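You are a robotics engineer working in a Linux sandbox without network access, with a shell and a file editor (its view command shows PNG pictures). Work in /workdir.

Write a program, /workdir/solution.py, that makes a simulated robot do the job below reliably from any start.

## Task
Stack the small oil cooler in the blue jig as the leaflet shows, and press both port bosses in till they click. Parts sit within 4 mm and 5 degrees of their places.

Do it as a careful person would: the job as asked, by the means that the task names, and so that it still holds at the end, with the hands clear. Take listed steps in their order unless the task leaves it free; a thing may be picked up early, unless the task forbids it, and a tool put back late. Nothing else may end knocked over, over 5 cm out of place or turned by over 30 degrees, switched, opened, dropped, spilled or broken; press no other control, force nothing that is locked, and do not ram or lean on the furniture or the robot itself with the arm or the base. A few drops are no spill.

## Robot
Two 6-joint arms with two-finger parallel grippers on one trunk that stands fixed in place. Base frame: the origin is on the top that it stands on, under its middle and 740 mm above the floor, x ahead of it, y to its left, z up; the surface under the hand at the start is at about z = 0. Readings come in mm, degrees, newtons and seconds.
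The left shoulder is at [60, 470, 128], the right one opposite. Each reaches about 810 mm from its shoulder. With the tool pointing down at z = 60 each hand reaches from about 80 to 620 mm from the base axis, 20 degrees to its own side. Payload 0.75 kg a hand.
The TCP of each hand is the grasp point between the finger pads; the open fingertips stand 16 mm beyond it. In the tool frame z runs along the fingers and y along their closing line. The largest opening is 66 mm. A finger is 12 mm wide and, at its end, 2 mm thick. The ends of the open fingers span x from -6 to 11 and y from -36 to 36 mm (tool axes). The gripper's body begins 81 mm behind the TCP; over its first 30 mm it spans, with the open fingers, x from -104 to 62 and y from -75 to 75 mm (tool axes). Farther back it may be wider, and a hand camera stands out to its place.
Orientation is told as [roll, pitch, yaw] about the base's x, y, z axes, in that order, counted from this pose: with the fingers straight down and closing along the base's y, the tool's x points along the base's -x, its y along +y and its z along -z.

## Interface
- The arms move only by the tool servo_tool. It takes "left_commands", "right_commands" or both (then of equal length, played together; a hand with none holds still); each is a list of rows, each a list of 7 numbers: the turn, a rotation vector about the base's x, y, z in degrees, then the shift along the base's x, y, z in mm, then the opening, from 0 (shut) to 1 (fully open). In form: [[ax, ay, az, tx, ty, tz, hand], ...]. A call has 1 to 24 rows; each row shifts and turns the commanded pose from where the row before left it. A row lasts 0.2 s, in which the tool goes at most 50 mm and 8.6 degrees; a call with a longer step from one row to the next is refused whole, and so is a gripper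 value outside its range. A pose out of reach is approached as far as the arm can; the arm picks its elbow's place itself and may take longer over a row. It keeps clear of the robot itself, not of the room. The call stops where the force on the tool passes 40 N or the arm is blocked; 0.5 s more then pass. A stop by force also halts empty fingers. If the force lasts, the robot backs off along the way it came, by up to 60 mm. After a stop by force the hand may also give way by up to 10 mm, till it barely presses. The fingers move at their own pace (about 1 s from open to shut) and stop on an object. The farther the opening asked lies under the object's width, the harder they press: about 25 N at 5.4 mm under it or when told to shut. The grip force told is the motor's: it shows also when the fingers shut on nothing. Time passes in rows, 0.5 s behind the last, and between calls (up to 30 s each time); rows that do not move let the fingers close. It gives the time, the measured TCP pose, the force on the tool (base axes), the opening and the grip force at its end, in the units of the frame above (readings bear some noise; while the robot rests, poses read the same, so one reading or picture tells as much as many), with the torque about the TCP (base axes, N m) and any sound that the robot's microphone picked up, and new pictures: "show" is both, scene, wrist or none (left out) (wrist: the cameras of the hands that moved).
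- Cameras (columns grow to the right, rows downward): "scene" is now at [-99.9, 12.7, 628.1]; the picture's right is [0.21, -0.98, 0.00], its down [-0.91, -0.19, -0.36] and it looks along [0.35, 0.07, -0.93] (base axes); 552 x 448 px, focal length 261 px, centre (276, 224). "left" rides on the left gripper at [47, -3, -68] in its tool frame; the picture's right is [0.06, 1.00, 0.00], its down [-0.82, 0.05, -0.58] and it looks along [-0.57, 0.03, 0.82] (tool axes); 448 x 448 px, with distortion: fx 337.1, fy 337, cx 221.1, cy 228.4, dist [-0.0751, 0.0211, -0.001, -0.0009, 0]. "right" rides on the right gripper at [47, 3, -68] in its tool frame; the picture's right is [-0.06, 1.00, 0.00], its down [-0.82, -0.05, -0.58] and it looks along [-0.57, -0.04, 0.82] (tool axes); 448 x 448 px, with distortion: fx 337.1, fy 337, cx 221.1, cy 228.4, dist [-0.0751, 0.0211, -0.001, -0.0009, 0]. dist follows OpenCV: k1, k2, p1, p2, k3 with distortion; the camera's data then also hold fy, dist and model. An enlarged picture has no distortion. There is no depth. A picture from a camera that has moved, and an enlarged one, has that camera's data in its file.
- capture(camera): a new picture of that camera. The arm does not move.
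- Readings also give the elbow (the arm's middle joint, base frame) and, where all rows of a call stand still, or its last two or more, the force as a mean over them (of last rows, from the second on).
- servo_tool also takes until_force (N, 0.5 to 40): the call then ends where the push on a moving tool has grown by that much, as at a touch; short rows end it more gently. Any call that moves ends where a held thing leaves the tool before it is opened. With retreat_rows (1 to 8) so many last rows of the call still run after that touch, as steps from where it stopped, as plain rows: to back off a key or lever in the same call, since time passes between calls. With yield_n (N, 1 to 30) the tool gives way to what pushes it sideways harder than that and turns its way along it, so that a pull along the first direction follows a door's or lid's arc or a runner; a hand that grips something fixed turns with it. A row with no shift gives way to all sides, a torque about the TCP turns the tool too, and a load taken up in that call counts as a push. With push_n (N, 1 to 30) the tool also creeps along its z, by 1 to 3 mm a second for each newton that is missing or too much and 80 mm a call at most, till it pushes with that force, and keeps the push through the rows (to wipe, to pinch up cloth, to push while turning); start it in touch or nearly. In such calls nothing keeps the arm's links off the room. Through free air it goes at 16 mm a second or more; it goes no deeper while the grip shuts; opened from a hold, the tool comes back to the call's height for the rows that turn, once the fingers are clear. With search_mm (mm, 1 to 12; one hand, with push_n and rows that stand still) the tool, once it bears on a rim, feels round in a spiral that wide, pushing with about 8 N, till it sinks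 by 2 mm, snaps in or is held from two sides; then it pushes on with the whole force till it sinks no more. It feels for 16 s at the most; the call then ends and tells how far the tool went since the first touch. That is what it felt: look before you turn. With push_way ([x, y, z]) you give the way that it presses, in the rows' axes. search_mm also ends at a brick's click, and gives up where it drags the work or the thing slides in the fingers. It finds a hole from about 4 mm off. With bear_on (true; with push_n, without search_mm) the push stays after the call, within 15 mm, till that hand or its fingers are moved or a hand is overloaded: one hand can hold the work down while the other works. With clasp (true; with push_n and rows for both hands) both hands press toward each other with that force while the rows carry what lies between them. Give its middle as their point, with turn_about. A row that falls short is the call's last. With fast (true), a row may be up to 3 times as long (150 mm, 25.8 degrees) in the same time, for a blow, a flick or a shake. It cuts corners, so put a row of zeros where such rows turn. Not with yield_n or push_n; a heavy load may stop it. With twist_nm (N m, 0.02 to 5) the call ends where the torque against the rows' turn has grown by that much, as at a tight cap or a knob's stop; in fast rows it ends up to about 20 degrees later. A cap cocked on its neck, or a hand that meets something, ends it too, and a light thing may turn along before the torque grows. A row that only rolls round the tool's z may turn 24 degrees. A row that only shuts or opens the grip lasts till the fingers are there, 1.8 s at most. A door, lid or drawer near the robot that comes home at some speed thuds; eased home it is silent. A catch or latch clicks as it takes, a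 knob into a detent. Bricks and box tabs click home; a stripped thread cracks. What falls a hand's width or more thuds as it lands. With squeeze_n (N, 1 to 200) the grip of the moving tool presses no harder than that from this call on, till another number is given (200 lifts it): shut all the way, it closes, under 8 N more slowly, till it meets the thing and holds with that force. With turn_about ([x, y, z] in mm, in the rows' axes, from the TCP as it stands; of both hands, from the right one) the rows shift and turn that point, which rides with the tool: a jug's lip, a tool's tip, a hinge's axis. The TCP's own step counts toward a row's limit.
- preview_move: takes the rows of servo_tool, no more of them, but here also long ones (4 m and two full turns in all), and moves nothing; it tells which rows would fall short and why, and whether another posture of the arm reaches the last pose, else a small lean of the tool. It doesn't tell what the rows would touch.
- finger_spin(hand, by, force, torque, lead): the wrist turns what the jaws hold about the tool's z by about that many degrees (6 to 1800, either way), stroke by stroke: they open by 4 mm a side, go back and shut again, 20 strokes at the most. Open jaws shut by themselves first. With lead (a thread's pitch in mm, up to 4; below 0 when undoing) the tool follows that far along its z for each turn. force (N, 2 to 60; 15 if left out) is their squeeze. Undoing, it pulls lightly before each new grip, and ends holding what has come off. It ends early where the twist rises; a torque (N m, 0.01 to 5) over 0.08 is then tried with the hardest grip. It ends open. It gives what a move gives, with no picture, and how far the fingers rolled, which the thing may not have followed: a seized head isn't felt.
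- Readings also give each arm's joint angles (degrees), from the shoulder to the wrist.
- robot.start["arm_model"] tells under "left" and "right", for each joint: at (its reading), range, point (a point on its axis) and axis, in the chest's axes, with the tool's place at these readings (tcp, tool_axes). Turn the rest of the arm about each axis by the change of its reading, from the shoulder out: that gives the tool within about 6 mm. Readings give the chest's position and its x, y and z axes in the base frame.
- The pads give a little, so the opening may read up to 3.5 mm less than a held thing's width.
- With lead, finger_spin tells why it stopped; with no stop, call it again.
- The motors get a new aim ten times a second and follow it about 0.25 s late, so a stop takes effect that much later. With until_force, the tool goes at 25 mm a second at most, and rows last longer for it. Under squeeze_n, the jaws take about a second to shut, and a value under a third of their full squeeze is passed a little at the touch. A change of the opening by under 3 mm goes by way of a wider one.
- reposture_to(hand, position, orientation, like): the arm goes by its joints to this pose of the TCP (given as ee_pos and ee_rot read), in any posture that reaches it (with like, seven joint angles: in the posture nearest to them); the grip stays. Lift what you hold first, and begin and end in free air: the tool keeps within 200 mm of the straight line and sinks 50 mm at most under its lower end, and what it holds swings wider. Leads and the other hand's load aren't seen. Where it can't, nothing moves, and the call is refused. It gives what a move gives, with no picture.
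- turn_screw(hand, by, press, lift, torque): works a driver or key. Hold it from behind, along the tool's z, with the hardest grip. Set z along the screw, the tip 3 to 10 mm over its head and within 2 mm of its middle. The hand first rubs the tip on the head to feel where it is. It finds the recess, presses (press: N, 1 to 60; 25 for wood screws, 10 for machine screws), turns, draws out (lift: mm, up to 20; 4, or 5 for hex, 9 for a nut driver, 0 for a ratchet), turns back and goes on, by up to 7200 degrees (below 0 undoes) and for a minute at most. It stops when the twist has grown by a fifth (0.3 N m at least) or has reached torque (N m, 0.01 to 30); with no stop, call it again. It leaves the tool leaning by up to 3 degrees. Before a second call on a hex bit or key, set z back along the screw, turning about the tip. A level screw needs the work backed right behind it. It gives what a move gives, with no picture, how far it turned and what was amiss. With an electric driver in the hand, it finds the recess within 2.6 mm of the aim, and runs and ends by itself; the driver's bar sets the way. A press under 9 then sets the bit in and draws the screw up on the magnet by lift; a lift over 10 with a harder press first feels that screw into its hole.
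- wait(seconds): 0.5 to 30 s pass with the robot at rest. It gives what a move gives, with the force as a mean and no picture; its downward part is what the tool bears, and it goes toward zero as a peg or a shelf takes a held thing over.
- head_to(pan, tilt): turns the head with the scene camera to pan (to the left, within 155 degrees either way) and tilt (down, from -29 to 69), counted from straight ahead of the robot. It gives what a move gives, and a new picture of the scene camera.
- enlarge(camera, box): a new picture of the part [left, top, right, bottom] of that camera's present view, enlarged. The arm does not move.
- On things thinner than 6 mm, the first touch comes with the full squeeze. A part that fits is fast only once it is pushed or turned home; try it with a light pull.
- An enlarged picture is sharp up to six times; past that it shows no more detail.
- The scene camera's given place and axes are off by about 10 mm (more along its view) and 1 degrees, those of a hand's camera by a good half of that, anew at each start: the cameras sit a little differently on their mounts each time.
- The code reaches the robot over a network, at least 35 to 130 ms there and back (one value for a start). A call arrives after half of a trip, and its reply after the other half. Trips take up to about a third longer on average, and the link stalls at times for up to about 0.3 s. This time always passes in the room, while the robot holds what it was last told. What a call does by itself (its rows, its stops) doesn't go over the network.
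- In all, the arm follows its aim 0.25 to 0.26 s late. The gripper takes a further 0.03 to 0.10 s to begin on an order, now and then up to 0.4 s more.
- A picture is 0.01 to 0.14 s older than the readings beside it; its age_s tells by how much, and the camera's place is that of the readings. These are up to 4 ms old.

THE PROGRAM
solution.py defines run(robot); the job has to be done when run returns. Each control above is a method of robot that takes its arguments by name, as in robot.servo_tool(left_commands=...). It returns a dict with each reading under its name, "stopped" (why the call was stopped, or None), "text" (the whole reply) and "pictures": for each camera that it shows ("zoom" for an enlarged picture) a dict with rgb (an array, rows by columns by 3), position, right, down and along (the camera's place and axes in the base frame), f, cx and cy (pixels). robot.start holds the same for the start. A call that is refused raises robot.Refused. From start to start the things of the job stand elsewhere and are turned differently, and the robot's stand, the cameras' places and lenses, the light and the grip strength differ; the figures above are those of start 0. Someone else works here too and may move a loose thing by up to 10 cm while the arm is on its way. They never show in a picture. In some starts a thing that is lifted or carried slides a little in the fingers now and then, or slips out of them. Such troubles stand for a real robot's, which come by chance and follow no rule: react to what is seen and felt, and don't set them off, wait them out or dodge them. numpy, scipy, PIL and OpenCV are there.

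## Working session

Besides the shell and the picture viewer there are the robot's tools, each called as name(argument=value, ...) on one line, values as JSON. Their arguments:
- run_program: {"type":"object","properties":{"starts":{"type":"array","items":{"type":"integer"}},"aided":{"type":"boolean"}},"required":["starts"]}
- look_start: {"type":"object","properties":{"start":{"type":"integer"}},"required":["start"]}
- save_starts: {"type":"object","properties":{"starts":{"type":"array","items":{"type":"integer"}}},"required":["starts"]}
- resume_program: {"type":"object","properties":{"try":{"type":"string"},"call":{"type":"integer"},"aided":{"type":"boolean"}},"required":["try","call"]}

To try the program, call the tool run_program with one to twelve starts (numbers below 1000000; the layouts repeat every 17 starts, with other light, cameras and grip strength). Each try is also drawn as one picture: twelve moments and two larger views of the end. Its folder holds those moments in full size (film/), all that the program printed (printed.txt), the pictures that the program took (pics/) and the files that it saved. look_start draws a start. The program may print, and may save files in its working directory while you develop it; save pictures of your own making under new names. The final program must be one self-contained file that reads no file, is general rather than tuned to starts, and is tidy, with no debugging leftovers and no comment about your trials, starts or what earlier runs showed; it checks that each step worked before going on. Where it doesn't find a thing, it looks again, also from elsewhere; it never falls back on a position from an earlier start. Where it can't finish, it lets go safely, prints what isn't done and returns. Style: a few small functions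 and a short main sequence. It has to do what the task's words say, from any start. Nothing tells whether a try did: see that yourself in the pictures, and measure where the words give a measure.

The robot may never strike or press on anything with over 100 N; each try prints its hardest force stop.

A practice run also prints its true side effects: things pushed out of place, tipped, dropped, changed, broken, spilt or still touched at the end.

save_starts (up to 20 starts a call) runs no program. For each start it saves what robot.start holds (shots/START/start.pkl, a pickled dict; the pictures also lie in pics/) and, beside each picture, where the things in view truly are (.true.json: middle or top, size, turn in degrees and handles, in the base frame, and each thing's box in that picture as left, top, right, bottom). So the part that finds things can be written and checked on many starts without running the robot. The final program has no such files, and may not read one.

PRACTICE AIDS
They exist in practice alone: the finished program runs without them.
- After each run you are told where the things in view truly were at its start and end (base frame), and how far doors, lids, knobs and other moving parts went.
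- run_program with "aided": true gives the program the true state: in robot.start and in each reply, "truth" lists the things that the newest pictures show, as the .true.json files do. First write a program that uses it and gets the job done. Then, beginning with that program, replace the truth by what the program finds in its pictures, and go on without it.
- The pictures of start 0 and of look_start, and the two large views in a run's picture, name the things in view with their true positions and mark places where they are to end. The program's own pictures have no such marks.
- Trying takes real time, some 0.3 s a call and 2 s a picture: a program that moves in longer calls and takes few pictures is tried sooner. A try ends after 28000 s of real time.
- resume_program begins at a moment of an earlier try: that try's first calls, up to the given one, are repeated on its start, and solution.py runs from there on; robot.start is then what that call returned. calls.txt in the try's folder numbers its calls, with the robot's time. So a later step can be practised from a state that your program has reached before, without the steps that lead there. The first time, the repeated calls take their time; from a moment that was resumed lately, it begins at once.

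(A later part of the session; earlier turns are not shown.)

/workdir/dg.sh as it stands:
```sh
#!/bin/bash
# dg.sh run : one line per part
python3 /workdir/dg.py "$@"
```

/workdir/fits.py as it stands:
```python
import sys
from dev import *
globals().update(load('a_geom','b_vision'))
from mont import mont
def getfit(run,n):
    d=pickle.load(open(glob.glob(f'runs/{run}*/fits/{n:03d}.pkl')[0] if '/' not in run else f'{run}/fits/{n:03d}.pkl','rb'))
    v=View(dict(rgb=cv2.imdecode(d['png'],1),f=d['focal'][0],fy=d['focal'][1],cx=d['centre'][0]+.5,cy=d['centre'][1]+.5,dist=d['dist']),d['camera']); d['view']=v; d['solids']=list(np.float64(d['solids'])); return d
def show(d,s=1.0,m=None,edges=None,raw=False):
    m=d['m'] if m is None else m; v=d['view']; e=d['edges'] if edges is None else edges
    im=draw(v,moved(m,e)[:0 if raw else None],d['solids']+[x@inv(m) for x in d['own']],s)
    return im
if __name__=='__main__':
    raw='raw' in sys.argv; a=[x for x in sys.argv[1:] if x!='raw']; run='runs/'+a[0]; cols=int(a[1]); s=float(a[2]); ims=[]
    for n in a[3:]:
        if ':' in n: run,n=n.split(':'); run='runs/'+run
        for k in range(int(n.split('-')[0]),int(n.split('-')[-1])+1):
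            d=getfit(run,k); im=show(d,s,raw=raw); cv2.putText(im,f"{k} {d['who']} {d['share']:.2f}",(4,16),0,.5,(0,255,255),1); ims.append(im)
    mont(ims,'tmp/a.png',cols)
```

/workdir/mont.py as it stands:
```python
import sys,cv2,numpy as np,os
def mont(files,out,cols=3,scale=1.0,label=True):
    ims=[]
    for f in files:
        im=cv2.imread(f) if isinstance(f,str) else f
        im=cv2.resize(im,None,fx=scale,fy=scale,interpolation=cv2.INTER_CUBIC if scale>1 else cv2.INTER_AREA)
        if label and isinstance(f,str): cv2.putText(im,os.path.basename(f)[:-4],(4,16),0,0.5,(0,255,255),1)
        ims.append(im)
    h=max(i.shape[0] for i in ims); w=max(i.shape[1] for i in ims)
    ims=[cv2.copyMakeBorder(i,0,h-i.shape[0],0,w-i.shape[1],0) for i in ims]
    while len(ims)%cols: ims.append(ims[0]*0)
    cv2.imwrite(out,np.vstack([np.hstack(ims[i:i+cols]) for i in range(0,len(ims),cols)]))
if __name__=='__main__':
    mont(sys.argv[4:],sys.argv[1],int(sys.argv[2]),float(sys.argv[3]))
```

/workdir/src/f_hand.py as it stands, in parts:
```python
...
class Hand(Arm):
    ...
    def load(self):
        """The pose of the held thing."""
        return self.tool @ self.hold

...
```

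```bash
cd /workdir; ./dg.sh 027 | cut -c1-420
```

```text
027_start1 lowerL10 tube1L10 tube2L10x2 tube3L10 tube4L0 tube5L0 tube6L0 side1L20 side2L0<0.89 -1.8 -0.6> fin1R-20 fin7R10 fin6R10 fin5R10 fin4R0 fin3R0 fin2R0 headerR0 upperR0 boss1L10<0.51 0.6 0.7> snap boss2L-20x6 
   !!855 trouble the boss 2 does not go in 
   876 recovered [] [array([ 88.8, 329.4,  -0. ])] boss2L-10 
   !!893 trouble the left hand does not see the boss 2 where it was 
   901 recovered [] [array([166.1, 275.8,  -0. ])] boss2L0x6 
   !!980 trouble the boss 2 does not go in 
   996 recovered [] [array([166.8, 275.6,  -0. ])] boss2L0x6 
   !!1074 trouble the boss 2 does not go in 
   1093 recovered [] [array([165.6, 276.8,  -0. ])] boss2L0x6 
   !!1168 trouble the boss 2 does not go in 
   raise Trouble(f"the {thing.name} does not go in") 
   <run_path>.Trouble: the boss 2 does not go in 1168 cpu 125
027_start7 asideL lowerL0 tube1L0 tube2L0 tube3L0 tube4L0 tube5L0 tube6L0 side1L10<0.85 -1.8 -1.5> side2L0<0.92 -1.7 -0.6> fin7L30 fin1R-20 fin6R20<0.94 -1.7 -0.3> fin5R10 fin4R10 fin3R10 fin2R0x3 headerR10<0.82 1.2 -2.6> upperR10x2 boss1L0<0.48 0.9 -0.1> snap boss2L0x6 
   !!785 trouble the boss 2 does not go in 
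   805 recovered [] [array([  1. , 124.4,  -0. ])] boss2L0x6 
   !!899 trouble the boss 2 does not go in 
   919 recovered [] [array([  1.8, 125.6,  -0. ])] boss2L0x6 
   !!1019 trouble the boss 2 does not go in 
   1039 recovered [] [array([  2.6, 127.8,  -0. ])] boss2L0x6 
   !!1127 trouble the boss 2 does not go in 
   1146 recovered [] [array([  3.7, 129.3,  -0. ])] boss2L0x6 
   !!1235 trouble the boss 2 does not go in 
   raise Trouble(f"the {thing.name} does not go in") 
   <run_path>.Trouble: the boss 2 does not go in 1235 cpu 139
027_start9 lowerL-10 
   !!28 trouble the left hand does not see the lower tank where it was 
   35 recovered [] [array([199.3, 234.8,  62.2]), array([ 142.6, -212.2,   63.9]), array([  36.3, -211.2,   85.3]), array([323.2,  28.7,  -0. ]), array([318.4,  94.9,  -0. ])] lowerL0 tube1L10 tube2L10 tube3L10 tube4L10 tube5L0 tube6L0 side1L20<0.86 -2.2 -0.3> side2L0<0.88 3.4 -1.0> fin7R-10 fin6R10<0.94 -1.0 4.9> fin5R10 fin4R10 fin3R0 fin2R0 fin1R0x3<0.41 -8.3 -8.7> headerR0 upperR0 boss1R10<0.58 0.3 -0.9> snap bos
027_start12 lowerL0 
   !!29 trouble the left hand does not see the lower tank where it was 
   37 recovered [] [array([265.6,  42.6,  90.7]), array([ 124.4, -251.9,   90.4]), array([  21.7, -283.4,  120. ]), array([ 59.7, 300.9,  -0. ]), array([  4., 111.,  -0.])] lowerL0 tube1L10 tube2L10 tube3L10 tube4L0 tube5L0 tube6L0 side1L20 side2L0 fin1R-20 
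   !!335 trouble the right hand does not see the jig where it was 
   343 recovered [] [array([ 124.3, -251.9,   90.5]), array([  21.7, -283.4,  120. ]), array([ 59.7, 300.9,  -0. ]), array([  4., 111.,  -0.])] fin1R-20 
   !!349 trouble the right hand does not see the jig where it was 
   357 recovered [] [array([ 124.4, -251.9,   90.5]), array([  21.7, -283.4,  120. ]), array([ 59.7, 300.9,  -0. ]), array([  4., 111.,  -0.])] fin1R-20 
   !!363 trouble the right hand does not see the jig where it was 
   371 recovered [] [array([ 124.3, -251.9,   90.5]), array([  21.7, -283.4,  120. ]), array([ 59.7, 300.9,  -0. ]), array([  4., 111.,  -0.])] fin1R-20 
   !!377 trouble the right hand does not see the jig where it was 
   385 recovered [] [array([ 124.4, -251.9,   90.5]), array([  21.7, -283.4,  120. ]), array([ 59.7, 300.9,  -0. ]), array([  4., 111.,  -0.])] fin1R-20 
   !!391 trouble the right hand does not see the jig where it was 
   raise Trouble(f"the {hand.side} hand does not see the {thing.name} where it was") 
   <run_path>.Trouble: the right hand does not see the jig where it was 391 cpu 96
027_start13 lowerL0 tube1L10 tube6L20 tube5L20 tube2L10 tube3L10 tube4L0 side1L30<0.91 -5.0 -1.3> side2L0<0.83 -4.6 -1.1> fin7R10 fin6R0 fin5R0 fin4R0 fin3R0 fin2R0x2<0.93 1.7 0.9> fin1R0x2 headerR-10 upperR0 boss1L-20<0.41 -0.2 -0.0> snap 
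   !!909 trouble no hand can take the boss 2 to its place 
   917 recovered [] [array([-56.6, 128.6,  -0. ])] 
   !!1017 trouble no hand can take the boss 2 to its place 
   1020 recovered [] [array([-56.6, 128.6,  -0. ])] 
   !!1120 trouble no hand can take the boss 2 to its place 
   1123 recovered [] [array([-56.6, 128.6,  -0. ])] 
   !!1223 trouble no hand can take the boss 2 to its place 
   1226 recovered [] [array([-56.6, 128.6,  -0. ])] 
   !!1326 trouble no hand can take the boss 2 to its place 
   raise Trouble(f"no hand can take the {things[0].name} to its place") 
   <run_path>.Trouble: no hand can take the boss 2 to its place 1326 cpu 125
027_start14 asideL lowerL10<0.59 0.1 -0.1> tube1R20 tube2R30 tube6L30 tube5L30 tube3L20 tube4L20 side1R20x2 side2L10<0.83 -4.6 -1.5> fin7R0 fin6R0 fin5R0 fin4R0 fin3R0 fin2R0 fin1R0x2 headerR0 upperR0 boss2R10x2<0.57 2.7 -3.8> snap boss1L10x5<0.49 1.2 1.9> snap 870 ALL DONE 873 cpu 123
027_start15 lowerL0 tube1L10 tube2L10 tube3L10 tube4L0 tube5L0 tube6L0 side1L20x2 side2L0<0.90 -3.8 -0.2> fin7R10 fin6R10 fin5R10 fin4R10 fin3R0 fin2R0 fin1R0<0.47 -8.5 -7.6> headerR0 
   !!534 stopped in row 9 (right hand): the held thing left the tool; the commanded pose is now the measured one 
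   !!534 trouble the right arm did not get there: stopped in row 9 (right hand): the held thing left the tool; the comm 
   541 recovered [] [array([ 165.7, -256. ,   82.1]), array([  32.2, -285.4,   76.4]), array([ 61.2, 288.6,  -0. ]), array([304.2,  79.8,  -0. ])] headerR0 
   !!550 trouble the right hand does not see the header plate where it was 
   557 recovered [] [array([ 109.8, -304.6,   88.4]), array([  32.2, -285.4,   76.4]), array([ 61.3, 288.6,  -0. ]), array([304.3,  79.9,  -0. ])] headerR-10 upperR-10 boss2R20x6<0.50 3.7 -1.4> snap boss1L0<0.48 -2.7 2.2> snap 745 ALL DONE 748 cpu 120
027_start16 lowerL10 tube6L20 tube5L20 tube1L20 tube2L10 tube3L10 tube4L10 side1R30<0.89 -2.9 0.7> side2L0 fin7R10 fin6R0 fin5R0 fin4R0 fin3R0 fin2R0 fin1R0 headerR0 
   !!535 trouble the right hand does not see the header plate where it was 
   542 recovered ['header plate'] [array([  44.6, -257.8,   94.5]), array([ 23.5, 164.5,  -0. ]), array([362.3, 281.6,  -0. ])] 
   !!542 trouble the header plate is lost 
   545 recovered ['header plate'] [array([  44.6, -257.8,   94.5]), array([ 23.5, 164.5,  -0. ]), array([362.3, 281.6,  -0. ])] 
   !!545 trouble the header plate is lost 
   548 recovered ['header plate'] [array([  44.6, -257.8,   94.5]), array([ 23.5, 164.5,  -0. ]), array([362.3, 281.6,  -0. ])] 
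   !!548 trouble the header plate is lost 
   551 recovered ['header plate'] [array([  44.6, -257.8,   94.5]), array([ 23.4, 164.5,  -0. ]), array([362.3, 281.6,  -0. ])] 
   !!551 trouble the header plate is lost 
   raise Trouble(f"the {missing[0].name} is lost") 
   <run_path>.Trouble: the header plate is lost 551 cpu 105
```

```bash
cd /workdir; awk '/== boss 2/{n++} n==1' runs/027_start7/log.txt | cut -c1-150 | head -60
```

```text
699 == boss 2 left -0.0 [ 0.  0. 17.] 0 200 195.9843186600333
705   fit253 fit_group 0.88 [-0.1 -1.4 -0.1 -0.  -0.  -0.1] [0.5 0.2 1.4 0.9 0.9 1.9]
708 gripped t 1053.0 gap 25.6 F [-1.0, -2.0, 3.0] fix [-16.3  -0.   -2.7] [-3.1  0.4  0.8] snap
709 lifted t 1055.6 gap 25.6 F [-0.4, -0.7, -2.0] fix [-16.3  -0.   -2.7] [-3.1  0.4  0.8] snap
710   fit254 see_held 0.82 [ 0.2  0.3 -0.6 -0.   0.  -0. ] [0.5 0.2 1.  1.  1.7 1. ]
714   fit255 see_held 0.72 [ 0.1 -0.  -0.2  0.   0.1 -0. ] [0.4 0.2 0.7 0.5 0.9 0.5]
714   fit256 see_held 0.72 [ 0.2 -0.  -0.3  0.   0.4 -0.3] [0.5 0.3 1.  0.9 1.9 6.5]
714   fit257 see_held 0.72 [ 0.2 -0.  -0.4 -0.   0.3 -0.1] [0.6 0.3 1.1 0.9 1.7 2.9]
718   fit258 see_held 0.74 [ 0.   0.  -0.1 -0.   0.1  0. ] [0.4 0.2 0.7 0.5 0.9 0.5]
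718   fit259 fit_group 0.65 [-1.3 -2.5  4.6 -0.1 -0.2  0.2] [0.4 0.5 1.2 1.1 0.8 0.5]
718 first t 1067.3 gap 25.6 F [1.2, -1.1, 1.7] err [ 1.8  3.1 -4.1  0.2 -0.  -0.2] fix [-9.7  1.8 -5.3] [-2.3  0.5  0.3] snap
721   fit260 see_held 0.73 [ 0.   0.  -0.  -0.   0.1  0. ] [0.4 0.2 0.7 0.5 0.9 0.5]
721   fit261 fit_group 0.55 [-0.5 -1.2  1.1  0.  -0.   0.1] [0.3 0.3 0.8 0.4 0.4 0.3]
721 hover t 1069.5 gap 25.6 F [1.1, -4.4, 0.9] err [ 0.7  0.9 -1.7  0.1 -0.2 -0.3] fix [-8.3  1.5 -6.4] [-2.3  0.6  0.3] snap
725   fit262 see_held 0.73 [ 0.   0.  -0.  -0.   0.1 -0. ] [0.4 0.2 0.7 0.5 0.9 0.5]
725   fit263 fit_group 0.53 [-0.  -0.6  1.4  0.  -0.   0.1] [0.3 0.3 0.8 0.4 0.4 0.3]
725 hover t 1072.5 gap 25.6 F [-0.1, -0.6, -0.5] err [ 0.6  0.6 -1.3 -0.  -0.1  0.1] fix [-7.5  1.6 -7.8] [-2.2  0.6  0.2] snap
726 lowered 0 t 1074.7 gap 25.6 F [0.1, 0.5, 0.9] err [-0.1 -0.9  0.3 -0.2 -0.1 -0. ] fix [-7.5  1.6 -7.8] [-2.2  0.6  0.2] 
727 lowered -5 t 1076.3 gap 25.6 F [1.3, -3.2, 11.3] err [ 2.  -1.4 -0.7 -0.1 -0.7 -0.1] fix [-7.5  1.6 -7.8] [-2.2  0.6  0.2] 
728 lowered -9 t 1077.9 gap 25.6 F [1.6, -4.2, 15.6] err [ 2.6 -1.5 -1.  -0.1 -1.1  0. ] fix [-7.5  1.6 -7.8] [-2.2  0.6  0.2] 
729 lowered -13 t 1079.7 gap 25.4 F [0.7, -2.8, 15.3] err [ 2.6 -1.1 -4.4 -0.2 -1.6 -0. ] fix [-7.5  1.6 -7.8] [-2.2  0.6  0.2] 
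730 lowered -17 t 1081.5 gap 25.4 F [0.5, -1.5, 16.5] err [ 3.2 -1.4 -4.9 -0.3 -1.9 -0. ] fix [-7.5  1.6 -7.8] [-2.2  0.6  0.2] 
733   fit264 see_held 0.77 [ 0.7  0.1  2.1 -0.   0.5 -0. ] [0.4 0.2 0.7 0.5 0.9 0.5]
733   fit265 fit_group 0.56 [-0.6 -1.6  5.4  0.1 -0.3 -0.1] [0.5 0.6 1.3 1.1 0.8 0.6]
733 first t 1083.5 gap 25.4 F [-1.5, 4.5, -3.6] err [ 0.8  0.9 -2.6 -0.2  0.8  0.3] fix [ -5.2   0.8 -13.3] [-2.1  0.9  0.4] 
736   fit266 see_held 0.78 [-0.4  0.   0.9 -0.   0.4  0. ] [0.4 0.2 0.7 0.5 0.9 0.5]
736   fit267 fit_group 0.47 [-0.2 -0.6  0.3  0.  -0.  -0. ] [0.3 0.3 0.8 0.4 0.4 0.4]
736 hover t 1085.6 gap 25.4 F [1.1, -3.9, 1.7] err [ 0.4  0.3  0.7 -0.   0.4  0.1] fix [ -4.5   0.8 -13.6] [-2.1  0.9  0.4] 
737 lowered 0 t 1088.2 gap 25.4 F [1.4, -2.7, 0.4] err [-0.   0.1  0.7  0.  -0.2 -0.3] fix [ -4.5   0.8 -13.6] [-2.1  0.9  0.4] 
738 lowered -5 t 1089.7 gap 25.4 F [-0.7, 1.7, -0.3] err [-0.5 -0.1 -5.1 -0.3 -0.2 -0.2] fix [ -4.5   0.8 -13.6] [-2.1  0.9  0.4] 
739 lowered -9 t 1091.1 gap 25.4 F [-0.3, -0.1, 5.0] err [-0.3 -0.4 -7.  -0.1 -0.3 -0.4] fix [ -4.5   0.8 -13.6] [-2.1  0.9  0.4] 
740 lowered -13 t 1092.7 gap 25.4 F [0.9, -1.8, 11.7] err [ 1.4 -0.7 -7.3 -0.2 -0.8 -0.1] fix [ -4.5   0.8 -13.6] [-2.1  0.9  0.4] 
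741 lowered -17 t 1094.3 gap 25.3 F [0.6, -3.2, 16.4] err [ 2.2 -0.8 -7.6 -0.3 -1.6 -0.1] fix [ -4.5   0.8 -13.6] [-2.1  0.9  0.4] 
744   fit268 see_held 0.78 [-0.3 -0.   0.6  0.   0.3 -0. ] [0.4 0.2 0.7 0.5 0.9 0.5]
744   fit269 fit_group 0.49 [-0.6 -0.9  3.3  0.1 -0.1 -0.3] [0.5 0.5 1.3 1.1 0.9 0.7]
744 first t 1096.3 gap 25.3 F [-0.4, 3.3, -3.3] err [-0.4  0.7 -2.9 -0.1  0.3  0.2] fix [ -3.1   0.1 -16.9] [-2.1  1.   0.6] 
747   fit270 see_held 0.78 [ 0.   0.   0.2 -0.   0.6 -0. ] [0.4 0.2 0.7 0.5 0.9 0.5]
747   fit271 fit_group 0.43 [-0.  -0.3  0.2 -0.  -0.   0. ] [0.3 0.4 0.8 0.4 0.4 0.4]
747 hover t 1098.5 gap 25.3 F [0.0, -0.2, -2.0] err [ 0.3  0.4  0.3  0.1  0.5 -0.2] fix [ -2.9   0.1 -17.1] [-2.1  1.   0.6] 
748 lowered 0 t 1101.0 gap 25.3 F [1.4, -6.9, 1.0] err [ 0.  -0.4 -0.5 -0.1  0.2  0.1] fix [ -2.9   0.1 -17.1] [-2.1  1.   0.6] 
749 lowered -5 t 1102.8 gap 25.3 F [0.5, -5.7, 2.1] err [ 0.4 -0.6 -3.8 -0.2 -0.1  0. ] fix [ -2.9   0.1 -17.1] [-2.1  1.   0.6] 
750 lowered -9 t 1104.3 gap 25.3 F [1.1, -1.0, 0.9] err [-0.4 -0.  -8.9 -0.   0.3  0. ] fix [ -2.9   0.1 -17.1] [-2.1  1.   0.6] 
751 lowered -13 t 1106.1 gap 25.3 F [0.9, -3.8, 4.1] err [ 0.2  0.  -9.8  0.1 -0.4 -0. ] fix [ -2.9   0.1 -17.1] [-2.1  1.   0.6] 
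752 lowered -17 t 1107.7 gap 25.3 F [-0.3, -2.4, 13.0] err [  1.6  -0.6 -10.5  -0.2  -1.   -0.2] fix [ -2.9   0.1 -17.1] [-2.1  1.   0.6] 
755   fit272 see_held 0.8 [-0.1 -0.   0.1 -0.   0.5 -0. ] [0.4 0.2 0.7 0.5 0.9 0.5]
755   fit273 fit_group 0.51 [ 0.1  0.1  1.9  0.  -0.  -0.2] [0.5 0.5 1.3 1.1 0.9 0.7]
755 first t 1109.7 gap 25.3 F [-0.6, 2.3, -2.2] err [ 0.   0.4 -2.6 -0.   0.8  0.3] fix [ -2.9   0.1 -19. ] [-2.1  1.1  0.8] 
758   fit274 see_held 0.81 [-0.1  0.   0.1  0.   0.4  0. ] [0.4 0.2 0.7 0.5 0.9 0.5]
758   fit275 fit_group 0.42 [-0.2 -0.  -0.3 -0.  -0.  -0. ] [0.3 0.3 0.8 0.4 0.4 0.4]
758 hover t 1111.9 gap 25.3 F [1.4, -5.3, 2.3] err [-0.4 -0.4  0.9 -0.   0.5 -0.1] fix [ -2.9  -0.1 -18.6] [-2.1  1.1  0.8] 
759 lowered 0 t 1114.3 gap 25.3 F [0.1, -0.7, -0.8] err [-0.2 -0.1  0.7  0.1 -0.1 -0.1] fix [ -2.9  -0.1 -18.6] [-2.1  1.1  0.8] 
760 lowered -5 t 1116.0 gap 25.3 F [2.1, -1.7, 0.9] err [-0.1 -0.8 -5.9 -0.1  0.1  0. ] fix [ -2.9  -0.1 -18.6] [-2.1  1.1  0.8] 
761 lowered -9 t 1117.8 gap 25.3 F [0.7, -0.7, -0.9] err [-0.5 -0.2 -8.6 -0.  -0.3  0. ] fix [ -2.9  -0.1 -18.6] [-2.1  1.1  0.8] 
762 lowered -13 t 1119.2 gap 25.3 F [0.4, -0.8, 6.1] err [ -0.1  -0.1 -11.4   0.2  -0.4   0. ] fix [ -2.9  -0.1 -18.6] [-2.1  1.1  0.8] 
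763 lowered -17 t 1120.8 gap 25.3 F [1.0, -0.4, 9.8] err [  1.4  -0.6 -11.9  -0.   -0.8  -0. ] fix [ -2.9  -0.1 -18.6] [-2.1  1.1  0.8] 
766   fit276 see_held 0.81 [-0.  -0.   0.1 -0.   0.4 -0. ] [0.4 0.2 0.7 0.5 0.9 0.5]
766   fit277 fit_group 0.45 [-0.6 -0.9  2.3  0.2  0.3  0. ] [0.5 0.5 1.3 1.2 1.  0.7]
766 first t 1122.8 gap 25.3 F [0.3, 2.8, -3.2] err [-0.   0.4 -0.7 -0.2 -0.2 -0.1] fix [ -1.8   1.1 -21. ] [-2.   0.8  0.8] 
769   fit278 see_held 0.82 [-0.1 -0.   0.  -0.   0.4 -0. ] [0.4 0.2 0.7 0.5 0.9 0.5]
769   fit279 fit_group 0.39 [-0.2  0.4 -0.8 -0.  -0.  -0.1] [0.4 0.4 0.8 0.4 0.4 0.4]
```

```bash
cd /workdir; grep -n "fit2[45]" runs/027_start7/log.txt | sed -n 1,12p | cut -c1-120; python3 fits.py 027_start7 4 1 246 258 259 261 265 277 250 251
```

```text
433:657   fit240 fit_group 0.73 [-0.1  0.1 -0.  -0.  -0.  -0.6] [0.7 0.3 0.1 0.1 0.1 0.3]
437:664   fit241 check 0.88 [-0.  -0.3  0.2  0.1 -0.2 -0.1] 
441:671   fit242 visit 0.91 [-5.   0.2  9.5 -0.1  0.1  0. ] 
442:675   fit243 fit_group 0.83 [ 1.6  0.9 -5.  -0.  -0.3  0.1] [0.5 0.2 1.5 0.9 0.9 1.9]
445:680   fit244 see_held 0.79 [ 0.7  0.1 -2.3  0.   0.1 -0. ] [0.5 0.3 1.  1.  1.7 1. ]
446:683   fit245 see_held 0.69 [ 0.3  0.  -0.4  0.   0.1 -0. ] [0.4 0.2 0.7 0.5 0.9 0.5]
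447:683   fit246 see_held 0.7 [ 0.5  0.  -0.8  0.   0.6 -0.4] [0.5 0.3 1.  1.  2.  6.7]
448:683   fit247 see_held 0.69 [ 0.6  0.  -1.   0.   0.4 -0.1] [0.6 0.3 1.2 1.  1.8 2.9]
449:686   fit248 see_held 0.75 [ 0.1  0.  -0.3  0.   0.1 -0. ] [0.4 0.2 0.7 0.5 0.9 0.5]
450:686   fit249 fit_group 0.79 [ 1.2  1.   0.1 -0.   0.  -0.1] [0.7 0.6 1.5 1.  1.  0.7]
452:691   fit250 see_held 0.75 [ 0.1  0.  -0.2  0.   0.  -0. ] [0.4 0.2 0.7 0.5 0.9 0.5]
453:691   fit251 fit_group 0.7 [-0.8  0.6 -0.1 -0.   0.  -0. ] [0.6 0.5 0.8 0.4 0.4 0.4]
```

View /workdir/tmp/a.png

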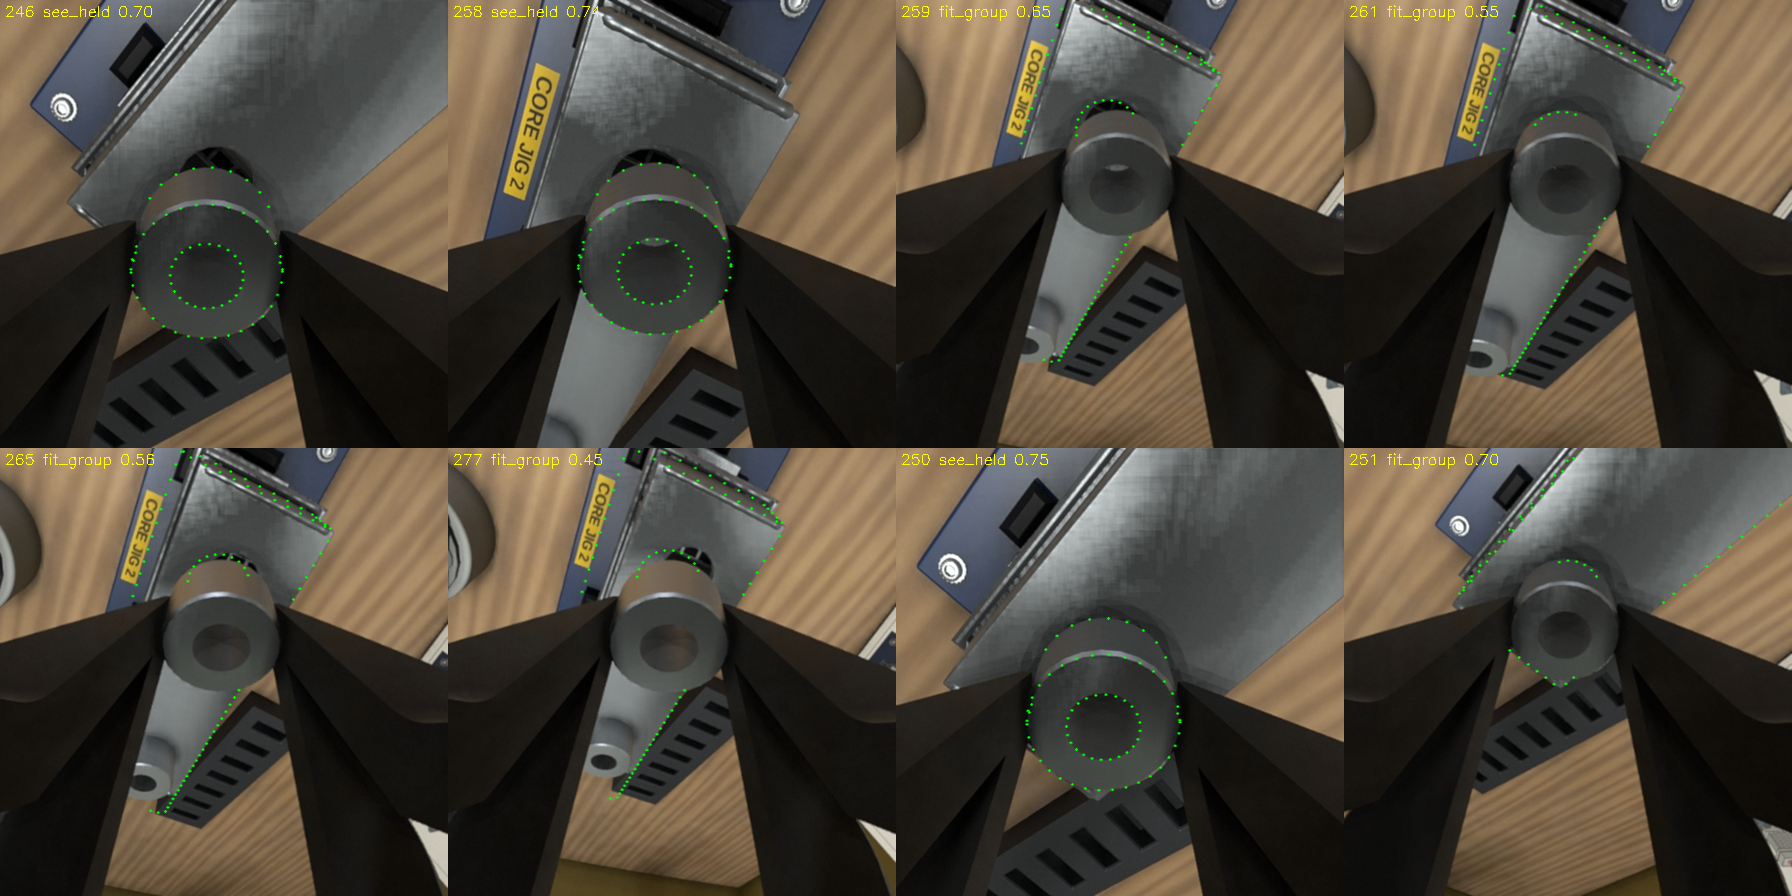

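```bash
cd /workdir; cat > tmp/bs.py <<'E'
import re,glob,sys
def bossfits(run):
    out=[];cur=None
    for l in open(f'/workdir/runs/{run}/log.txt'):
        w=l.split()
        if len(w)>2 and w[1]=='==': cur=[] if w[2]=='boss' else None; out+= [(' '.join(w[2:6]),cur)] if cur is not None else []; lifted=False
        if len(w)>2 and cur is not None:
            if w[1]=='lifted': lifted=True
            if w[1]=='!!' and 'trouble' in l: cur=None
            elif lifted and w[2]=='fit_group': cur.append(int(w[1][3:]))
    return out
if __name__=='__main__':
  for d in sorted(glob.glob('/workdir/runs/02[67]*')):
    r=d.split('/')[-1]; print(r,[(n,f[:1],len(f)) for n,f in bossfits(r)][:3])
E
python3 tmp/bs.py
```

```text
026_start2 [('boss 2 right 30.0', [215], 2), ('boss 1 left -0.0', [224], 4)]
026_start4 [('boss 2 left 20.0', [211], 6), ('boss 1 left 20.0', [228], 2)]
026_start7 []
026_start8 [('boss 2 left 10.0', [221], 2), ('boss 1 left -0.0', [230], 2)]
027_start1 [('boss 1 left 10.0', [215], 2), ('boss 2 left -20.0', [224], 16), ('boss 2 left -10.0', [], 0)]
027_start12 []
027_start13 [('boss 1 left -20.0', [224], 2)]
027_start14 [('boss 2 right 10.0', [236], 6), ('boss 1 left 10.0', [254], 10)]
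027_start15 [('boss 2 right 20.0', [219], 12), ('boss 1 left -0.0', [250], 2)]
027_start16 []
027_start7 [('boss 1 left -0.0', [249], 2), ('boss 2 left -0.0', [259], 13), ('boss 2 left -0.0', [289], 13)]
027_start9 [('boss 1 right 10.0', [213], 2), ('boss 2 left -0.0', [224], 2)]
```

```bash
cd /workdir; python3 fits.py 026_start2 5 0.85 215 026_start4:211 228 026_start8:221 027_start1:224 027_start13:224 027_start14:236 254 027_start15:219 027_start9:213 
```

```text
(no output)
```

View /workdir/tmp/a.png

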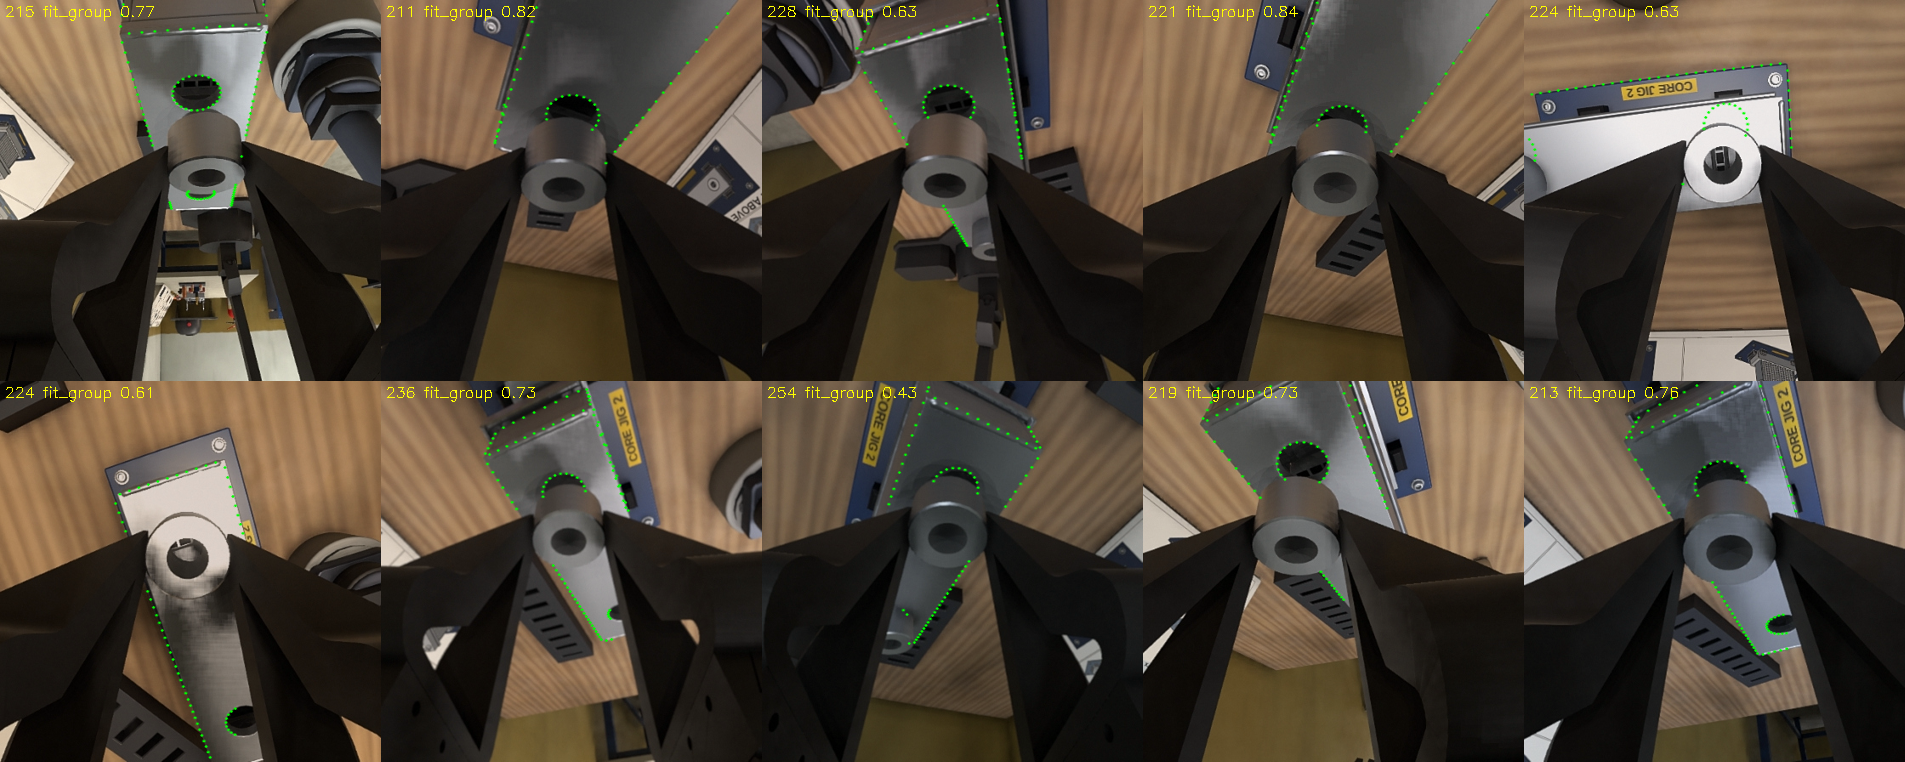

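```bash
cd /workdir; awk '$1>=325 && $1<=350' runs/027_start12/log.txt | grep -v scan | cut -c1-150; echo; awk '$1>=525 && $1<=543' runs/027_start16/log.txt | cut -c1-150; grep -h "jig\[" runs/027_start1[36]/log.txt | cut -c1-330; ls runs/027_start16/pics | tail -4; python3 - <<'E'
import pickle,collections
L=pickle.load(open('/workdir/runs/027_start13/log.pkl','rb'))
c=collections.Counter()
for n,k,r in L[800:910]:
    if n=='preview_move': c[list(k)[0][:5]+' '+r['text'][:230]]+=1
for k,v in c.most_common(4): print(v,k)
E
```

```text
327   fit121 check 0.89 [ 0.3 -0.3  0.   0.  -0.   0.2] 
327 side plate 2 placed 0.89 [ 0.3 -0.3  0.   0.  -0.   0.2]
327 checkpoint 9
328 == fin strip 1 right -20.0 [ 0.  0. 73.] 0 0 152.0
335   fit122 visit 0.29 [11.2 40.8  3.6  1.9  0.2 -3.2] 
335 !! trouble the right hand does not see the jig where it was
343 recovered [] [array([ 124.3, -251.9,   90.5]), array([  21.7, -283.4,  120. ]), array([ 59.7, 300.9,  -0. ]), array([  4., 111.,  -0.])]
344 == fin strip 1 right -20.0 [ 0.  0. 73.] 0 0 152.0
349   fit123 visit 0.26 [11.4 41.4  0.5  1.6  0.1 -3.6] 
349 !! trouble the right hand does not see the jig where it was

526   fit181 check 0.86 [-0.9  0.1  0.  -0.1  0.  -1.6] 
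526 fin strip 1 placed 0.86 [-0.9  0.1  0.  -0.1  0.  -1.6]
526 checkpoint 16
527 == header plate right -0.0 [0. 0. 9.] 0 180 152.0
531   fit182 visit 0.92 [ 3.1  1.  -4.5  0.7 -0.4  0.2] 
535   fit183 fit_group 0.14 [ 0.9  2.7  1.8 -0.  -0.1 -0.3] [0.3 0.7 1.2 1.  1.  1. ]
535 !! trouble the right hand does not see the header plate where it was
542 scan [160.  54.  14.] [0.56, 0.55, 0.48]
542 scan [153.  47.  32.] [0.87, 0.87, 0.87]
542 scan [26.4 26.4 24. ] [0.92, 0.91, 0.44]
542 recovered ['header plate'] [array([  44.6, -257.8,   94.5]), array([ 23.5, 164.5,  -0. ]), array([362.3, 281.6,  -0. ])]
542 !! trouble the header plate is lost
10 jig[130. -39. -90.] wall[ 327. -731.    0.] leaflet[435.  40. -94.] lower tank[ 57. 182. 102.] header plate[ 101. -281.   36.] upper tank[ -26. -209.   90.] boss 1[ -5. 302.  -0.] boss 2[-57. 129.  -0.] tube rack[222. 167. 120.] fin rack[ 242. -333.   95.]
10 jig[178. -64. -90.] wall[ 327. -752.    0.] leaflet[472. -44. -85.] lower tank[ 83. 299. 136.] header plate[ 154. -297.   84.] upper tank[  45. -258.   95.] boss 1[ 23. 165.  -0.] boss 2[362. 282.  -0.] tube rack[237. 227.  85.] fin rack[ 287. -236.   74.]
599_zoom.json
599_zoom.png
600_zoom.json
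600_zoom.png
8 left_ left hand would fall short: row 4, 5, 6, 7, 8, 9, 10, 11 (row 4: the arm would meet the robot's body; short by 106.0 mm and 56.0 degrees; another posture of the arm reaches the last pose)
8 left_ left hand would fall short: row 4, 5, 6, 7, 8, 9, 10, 11, 12 (row 4: the arm would meet the robot's body; short by 60.0 mm and 29.0 degrees; another posture of the arm reaches the last pose)
8 left_ left hand would fall short: row 4, 10, 11, 12 (row 4: the arm would meet the robot's body; short by 73.0 mm and 39.0 degrees; another posture of the arm reaches the last pose)
6 left_ left hand would fall short: row 4, 5, 6, 7, 8, 9, 10, 11, 12, 13 (row 4: the arm would meet the robot's body; short by 118.0 mm and 61.0 degrees; another posture of the arm reaches the last pose)
```

```bash
cd /workdir; python3 fits.py 027_start12 3 1 122 027_start16:182 183; cp tmp/a.png tmp/b.png; python3 - <<'E'
import glob
from mont import mont
fs=sorted(glob.glob('runs/027_start16/pics/*.png'))[-3:]
mont(fs,'tmp/c.png',3)
import cv2,numpy as np
a,b=cv2.imread('tmp/b.png'),cv2.imread('tmp/c.png')
mont([a,b],'tmp/a.png',1)
E
```

```text
(no output)
```

View /workdir/tmp/a.png

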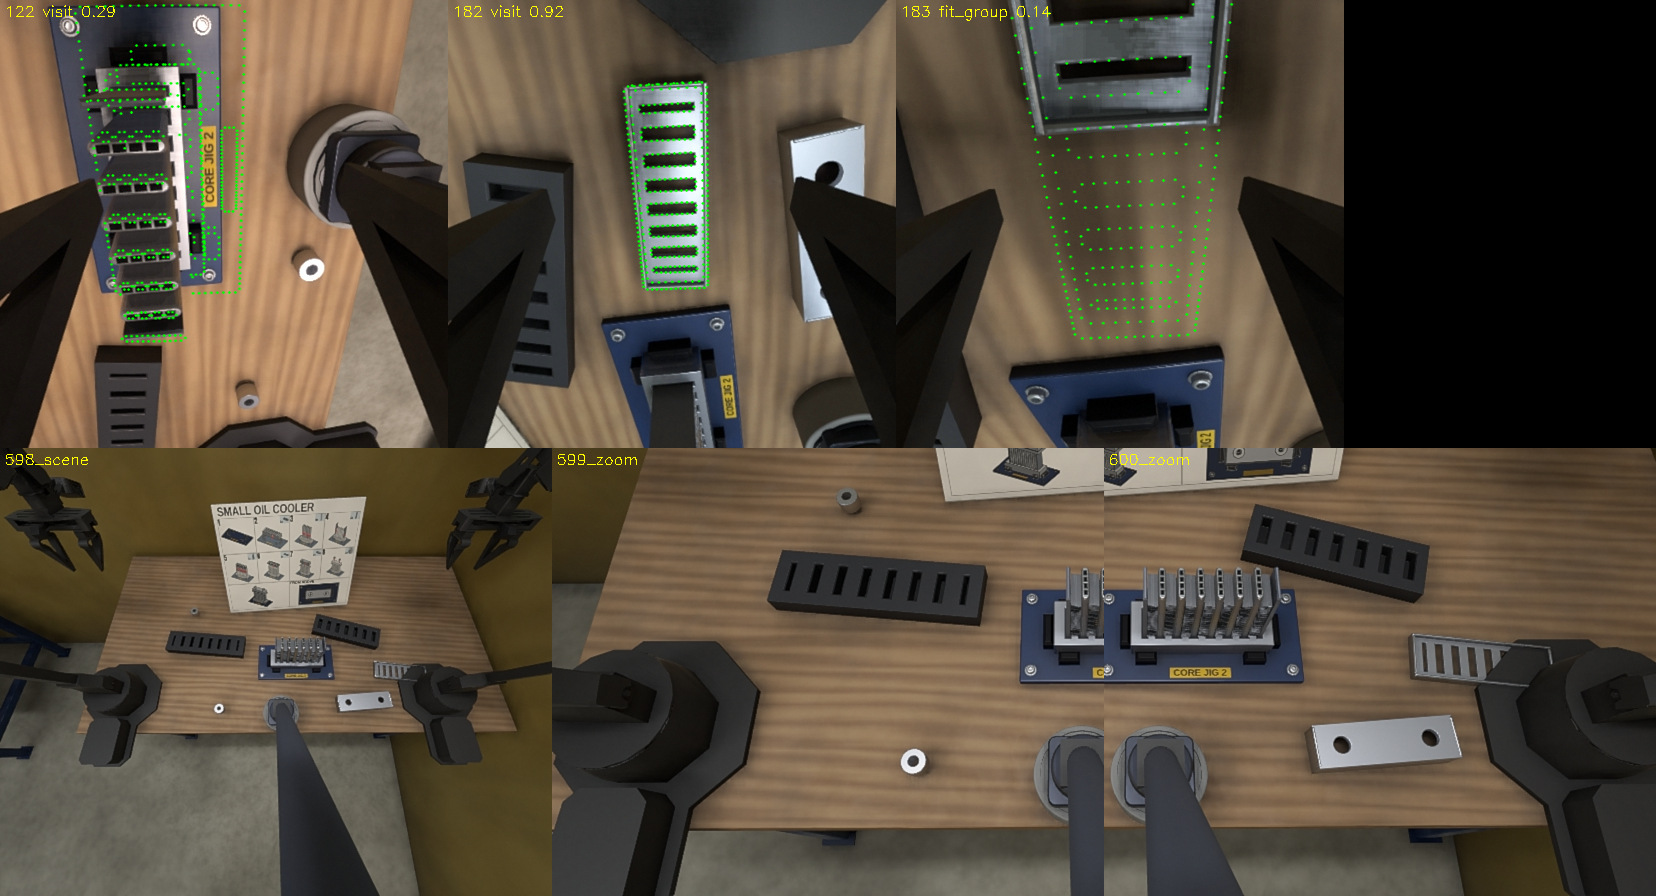

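```bash
cd /workdir; cat > tmp/fd.py <<'E'
import pickle,glob,sys,numpy as np,collections
D=collections.defaultdict(list); S=collections.defaultdict(list)
for d in sorted(glob.glob(f'runs/{sys.argv[1]}*')):
    L=pickle.load(open(d+'/log.pkl','rb')); name=None
    for l in open(d+'/log.txt'):
        w=l.split()
        if len(w)<3: continue
        if w[1]=='==': name=w[2]; pitch=w[6] if name=='fin' else ''; held=[]
        if w[2]=='see_held': S[name].append(float(w[3]))
        if w[1]=='lowered' and name=='fin': drop=w[2]; e=[float(x) for x in l.split('err [')[1].split(']')[0].split()]; F=eval(l.split(' F ')[1].split(' err')[0])
        if 'placed' in w and name=='fin':
            T=L[int(w[0])][2].get('truth') or []; T=T['things'] if isinstance(T,dict) else T
            fins=[t for t in T if t['name']=='fin strip' and t['centre'][2]>60]; tubes=[t for t in T if t['name']=='flat tube' and t['centre'][2]>70]
            x0=np.mean([t['centre'][0] for t in tubes]); f=min(fins,key=lambda t:t['centre'][1]) if fins else None
            D[drop].append(f"{(f['centre'][0]-x0) if f else 99:.0f}/{e[1]:.1f}/{e[2]-float(drop):.0f}/{F[2]:.0f}N/p{pitch[:-2]}")
for k,v in D.items(): print(k,*v)
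for k,v in S.items(): print(k,np.percentile(v,[0,2,10,50]))
E
python3 tmp/fd.py 027
```

```text
-2 -1/-1.1/0/7N/p-20 -1/0.8/2/3N/p10 -1/0.2/3/1N/p-0 -3/1.8/6/7N/p-0 -1/1.1/2/2N/p10 0/0.2/3/7N/p-0 0/-0.1/2/2N/p-0 -1/0.6/1/2N/p-0 1/-0.3/3/9N/p-0 0/0.5/4/8N/p-0 0/0.4/2/-1N/p-0 -0/-0.2/1/-2N/p-0 -2/1.4/2/4N/p10 -3/1.8/3/3N/p10 -2/0.5/5/8N/p-0 -2/0.7/3/1N/p-0 0/-0.4/3/4N/p10 -0/0.6/3/5N/p-0 0/-0.2/3/9N/p-0 -0/-0.1/2/2N/p-0 0/-1.0/2/4N/p30 1/-0.4/2/4N/p20 -1/0.2/1/10N/p10 0/0.0/2/1N/p-0 0/-1.1/4/3N/p-10 -1/1.3/3/8N/p10 -1/1.0/5/9N/p-0 0/1.1/3/6N/p-0
18 -1/0.7/0/1N/p10 -2/1.3/2/-0N/p-0 0/-0.1/2/1N/p-0 0/0.1/0/-1N/p-0 1/-0.6/2/1N/p-0 0/0.2/1/-1N/p-0 -2/0.7/0/0N/p10 -3/0.6/1/1N/p-0 0/-0.3/1/-1N/p-0 0/0.4/-0/1N/p-0 0/-0.6/0/3N/p-20 -1/0.5/0/1N/p10 -4/2.7/-0/1N/p10 0/0.5/-1/-2N/p-0
10 -1/1.6/-2/3N/p10 0/0.3/1/2N/p-0 0/0.6/1/2N/p-0 -2/2.0/1/1N/p10 -0/0.4/0/1N/p-0 -1/0.8/1/-1N/p10 -1/1.5/1/0N/p10
lower [0.45   0.4596 0.5    0.57  ]
tube [0.37   0.4542 0.62   0.7   ]
side [0.19  0.264 0.455 0.615]
fin [0.51  0.597 0.735 0.81 ]
header [0.6   0.624 0.66  0.75 ]
upper [0.61   0.6164 0.642  0.73  ]
boss [0.17 0.69 0.72 0.78]
aside [0.77   0.7708 0.774  0.79  ]
```

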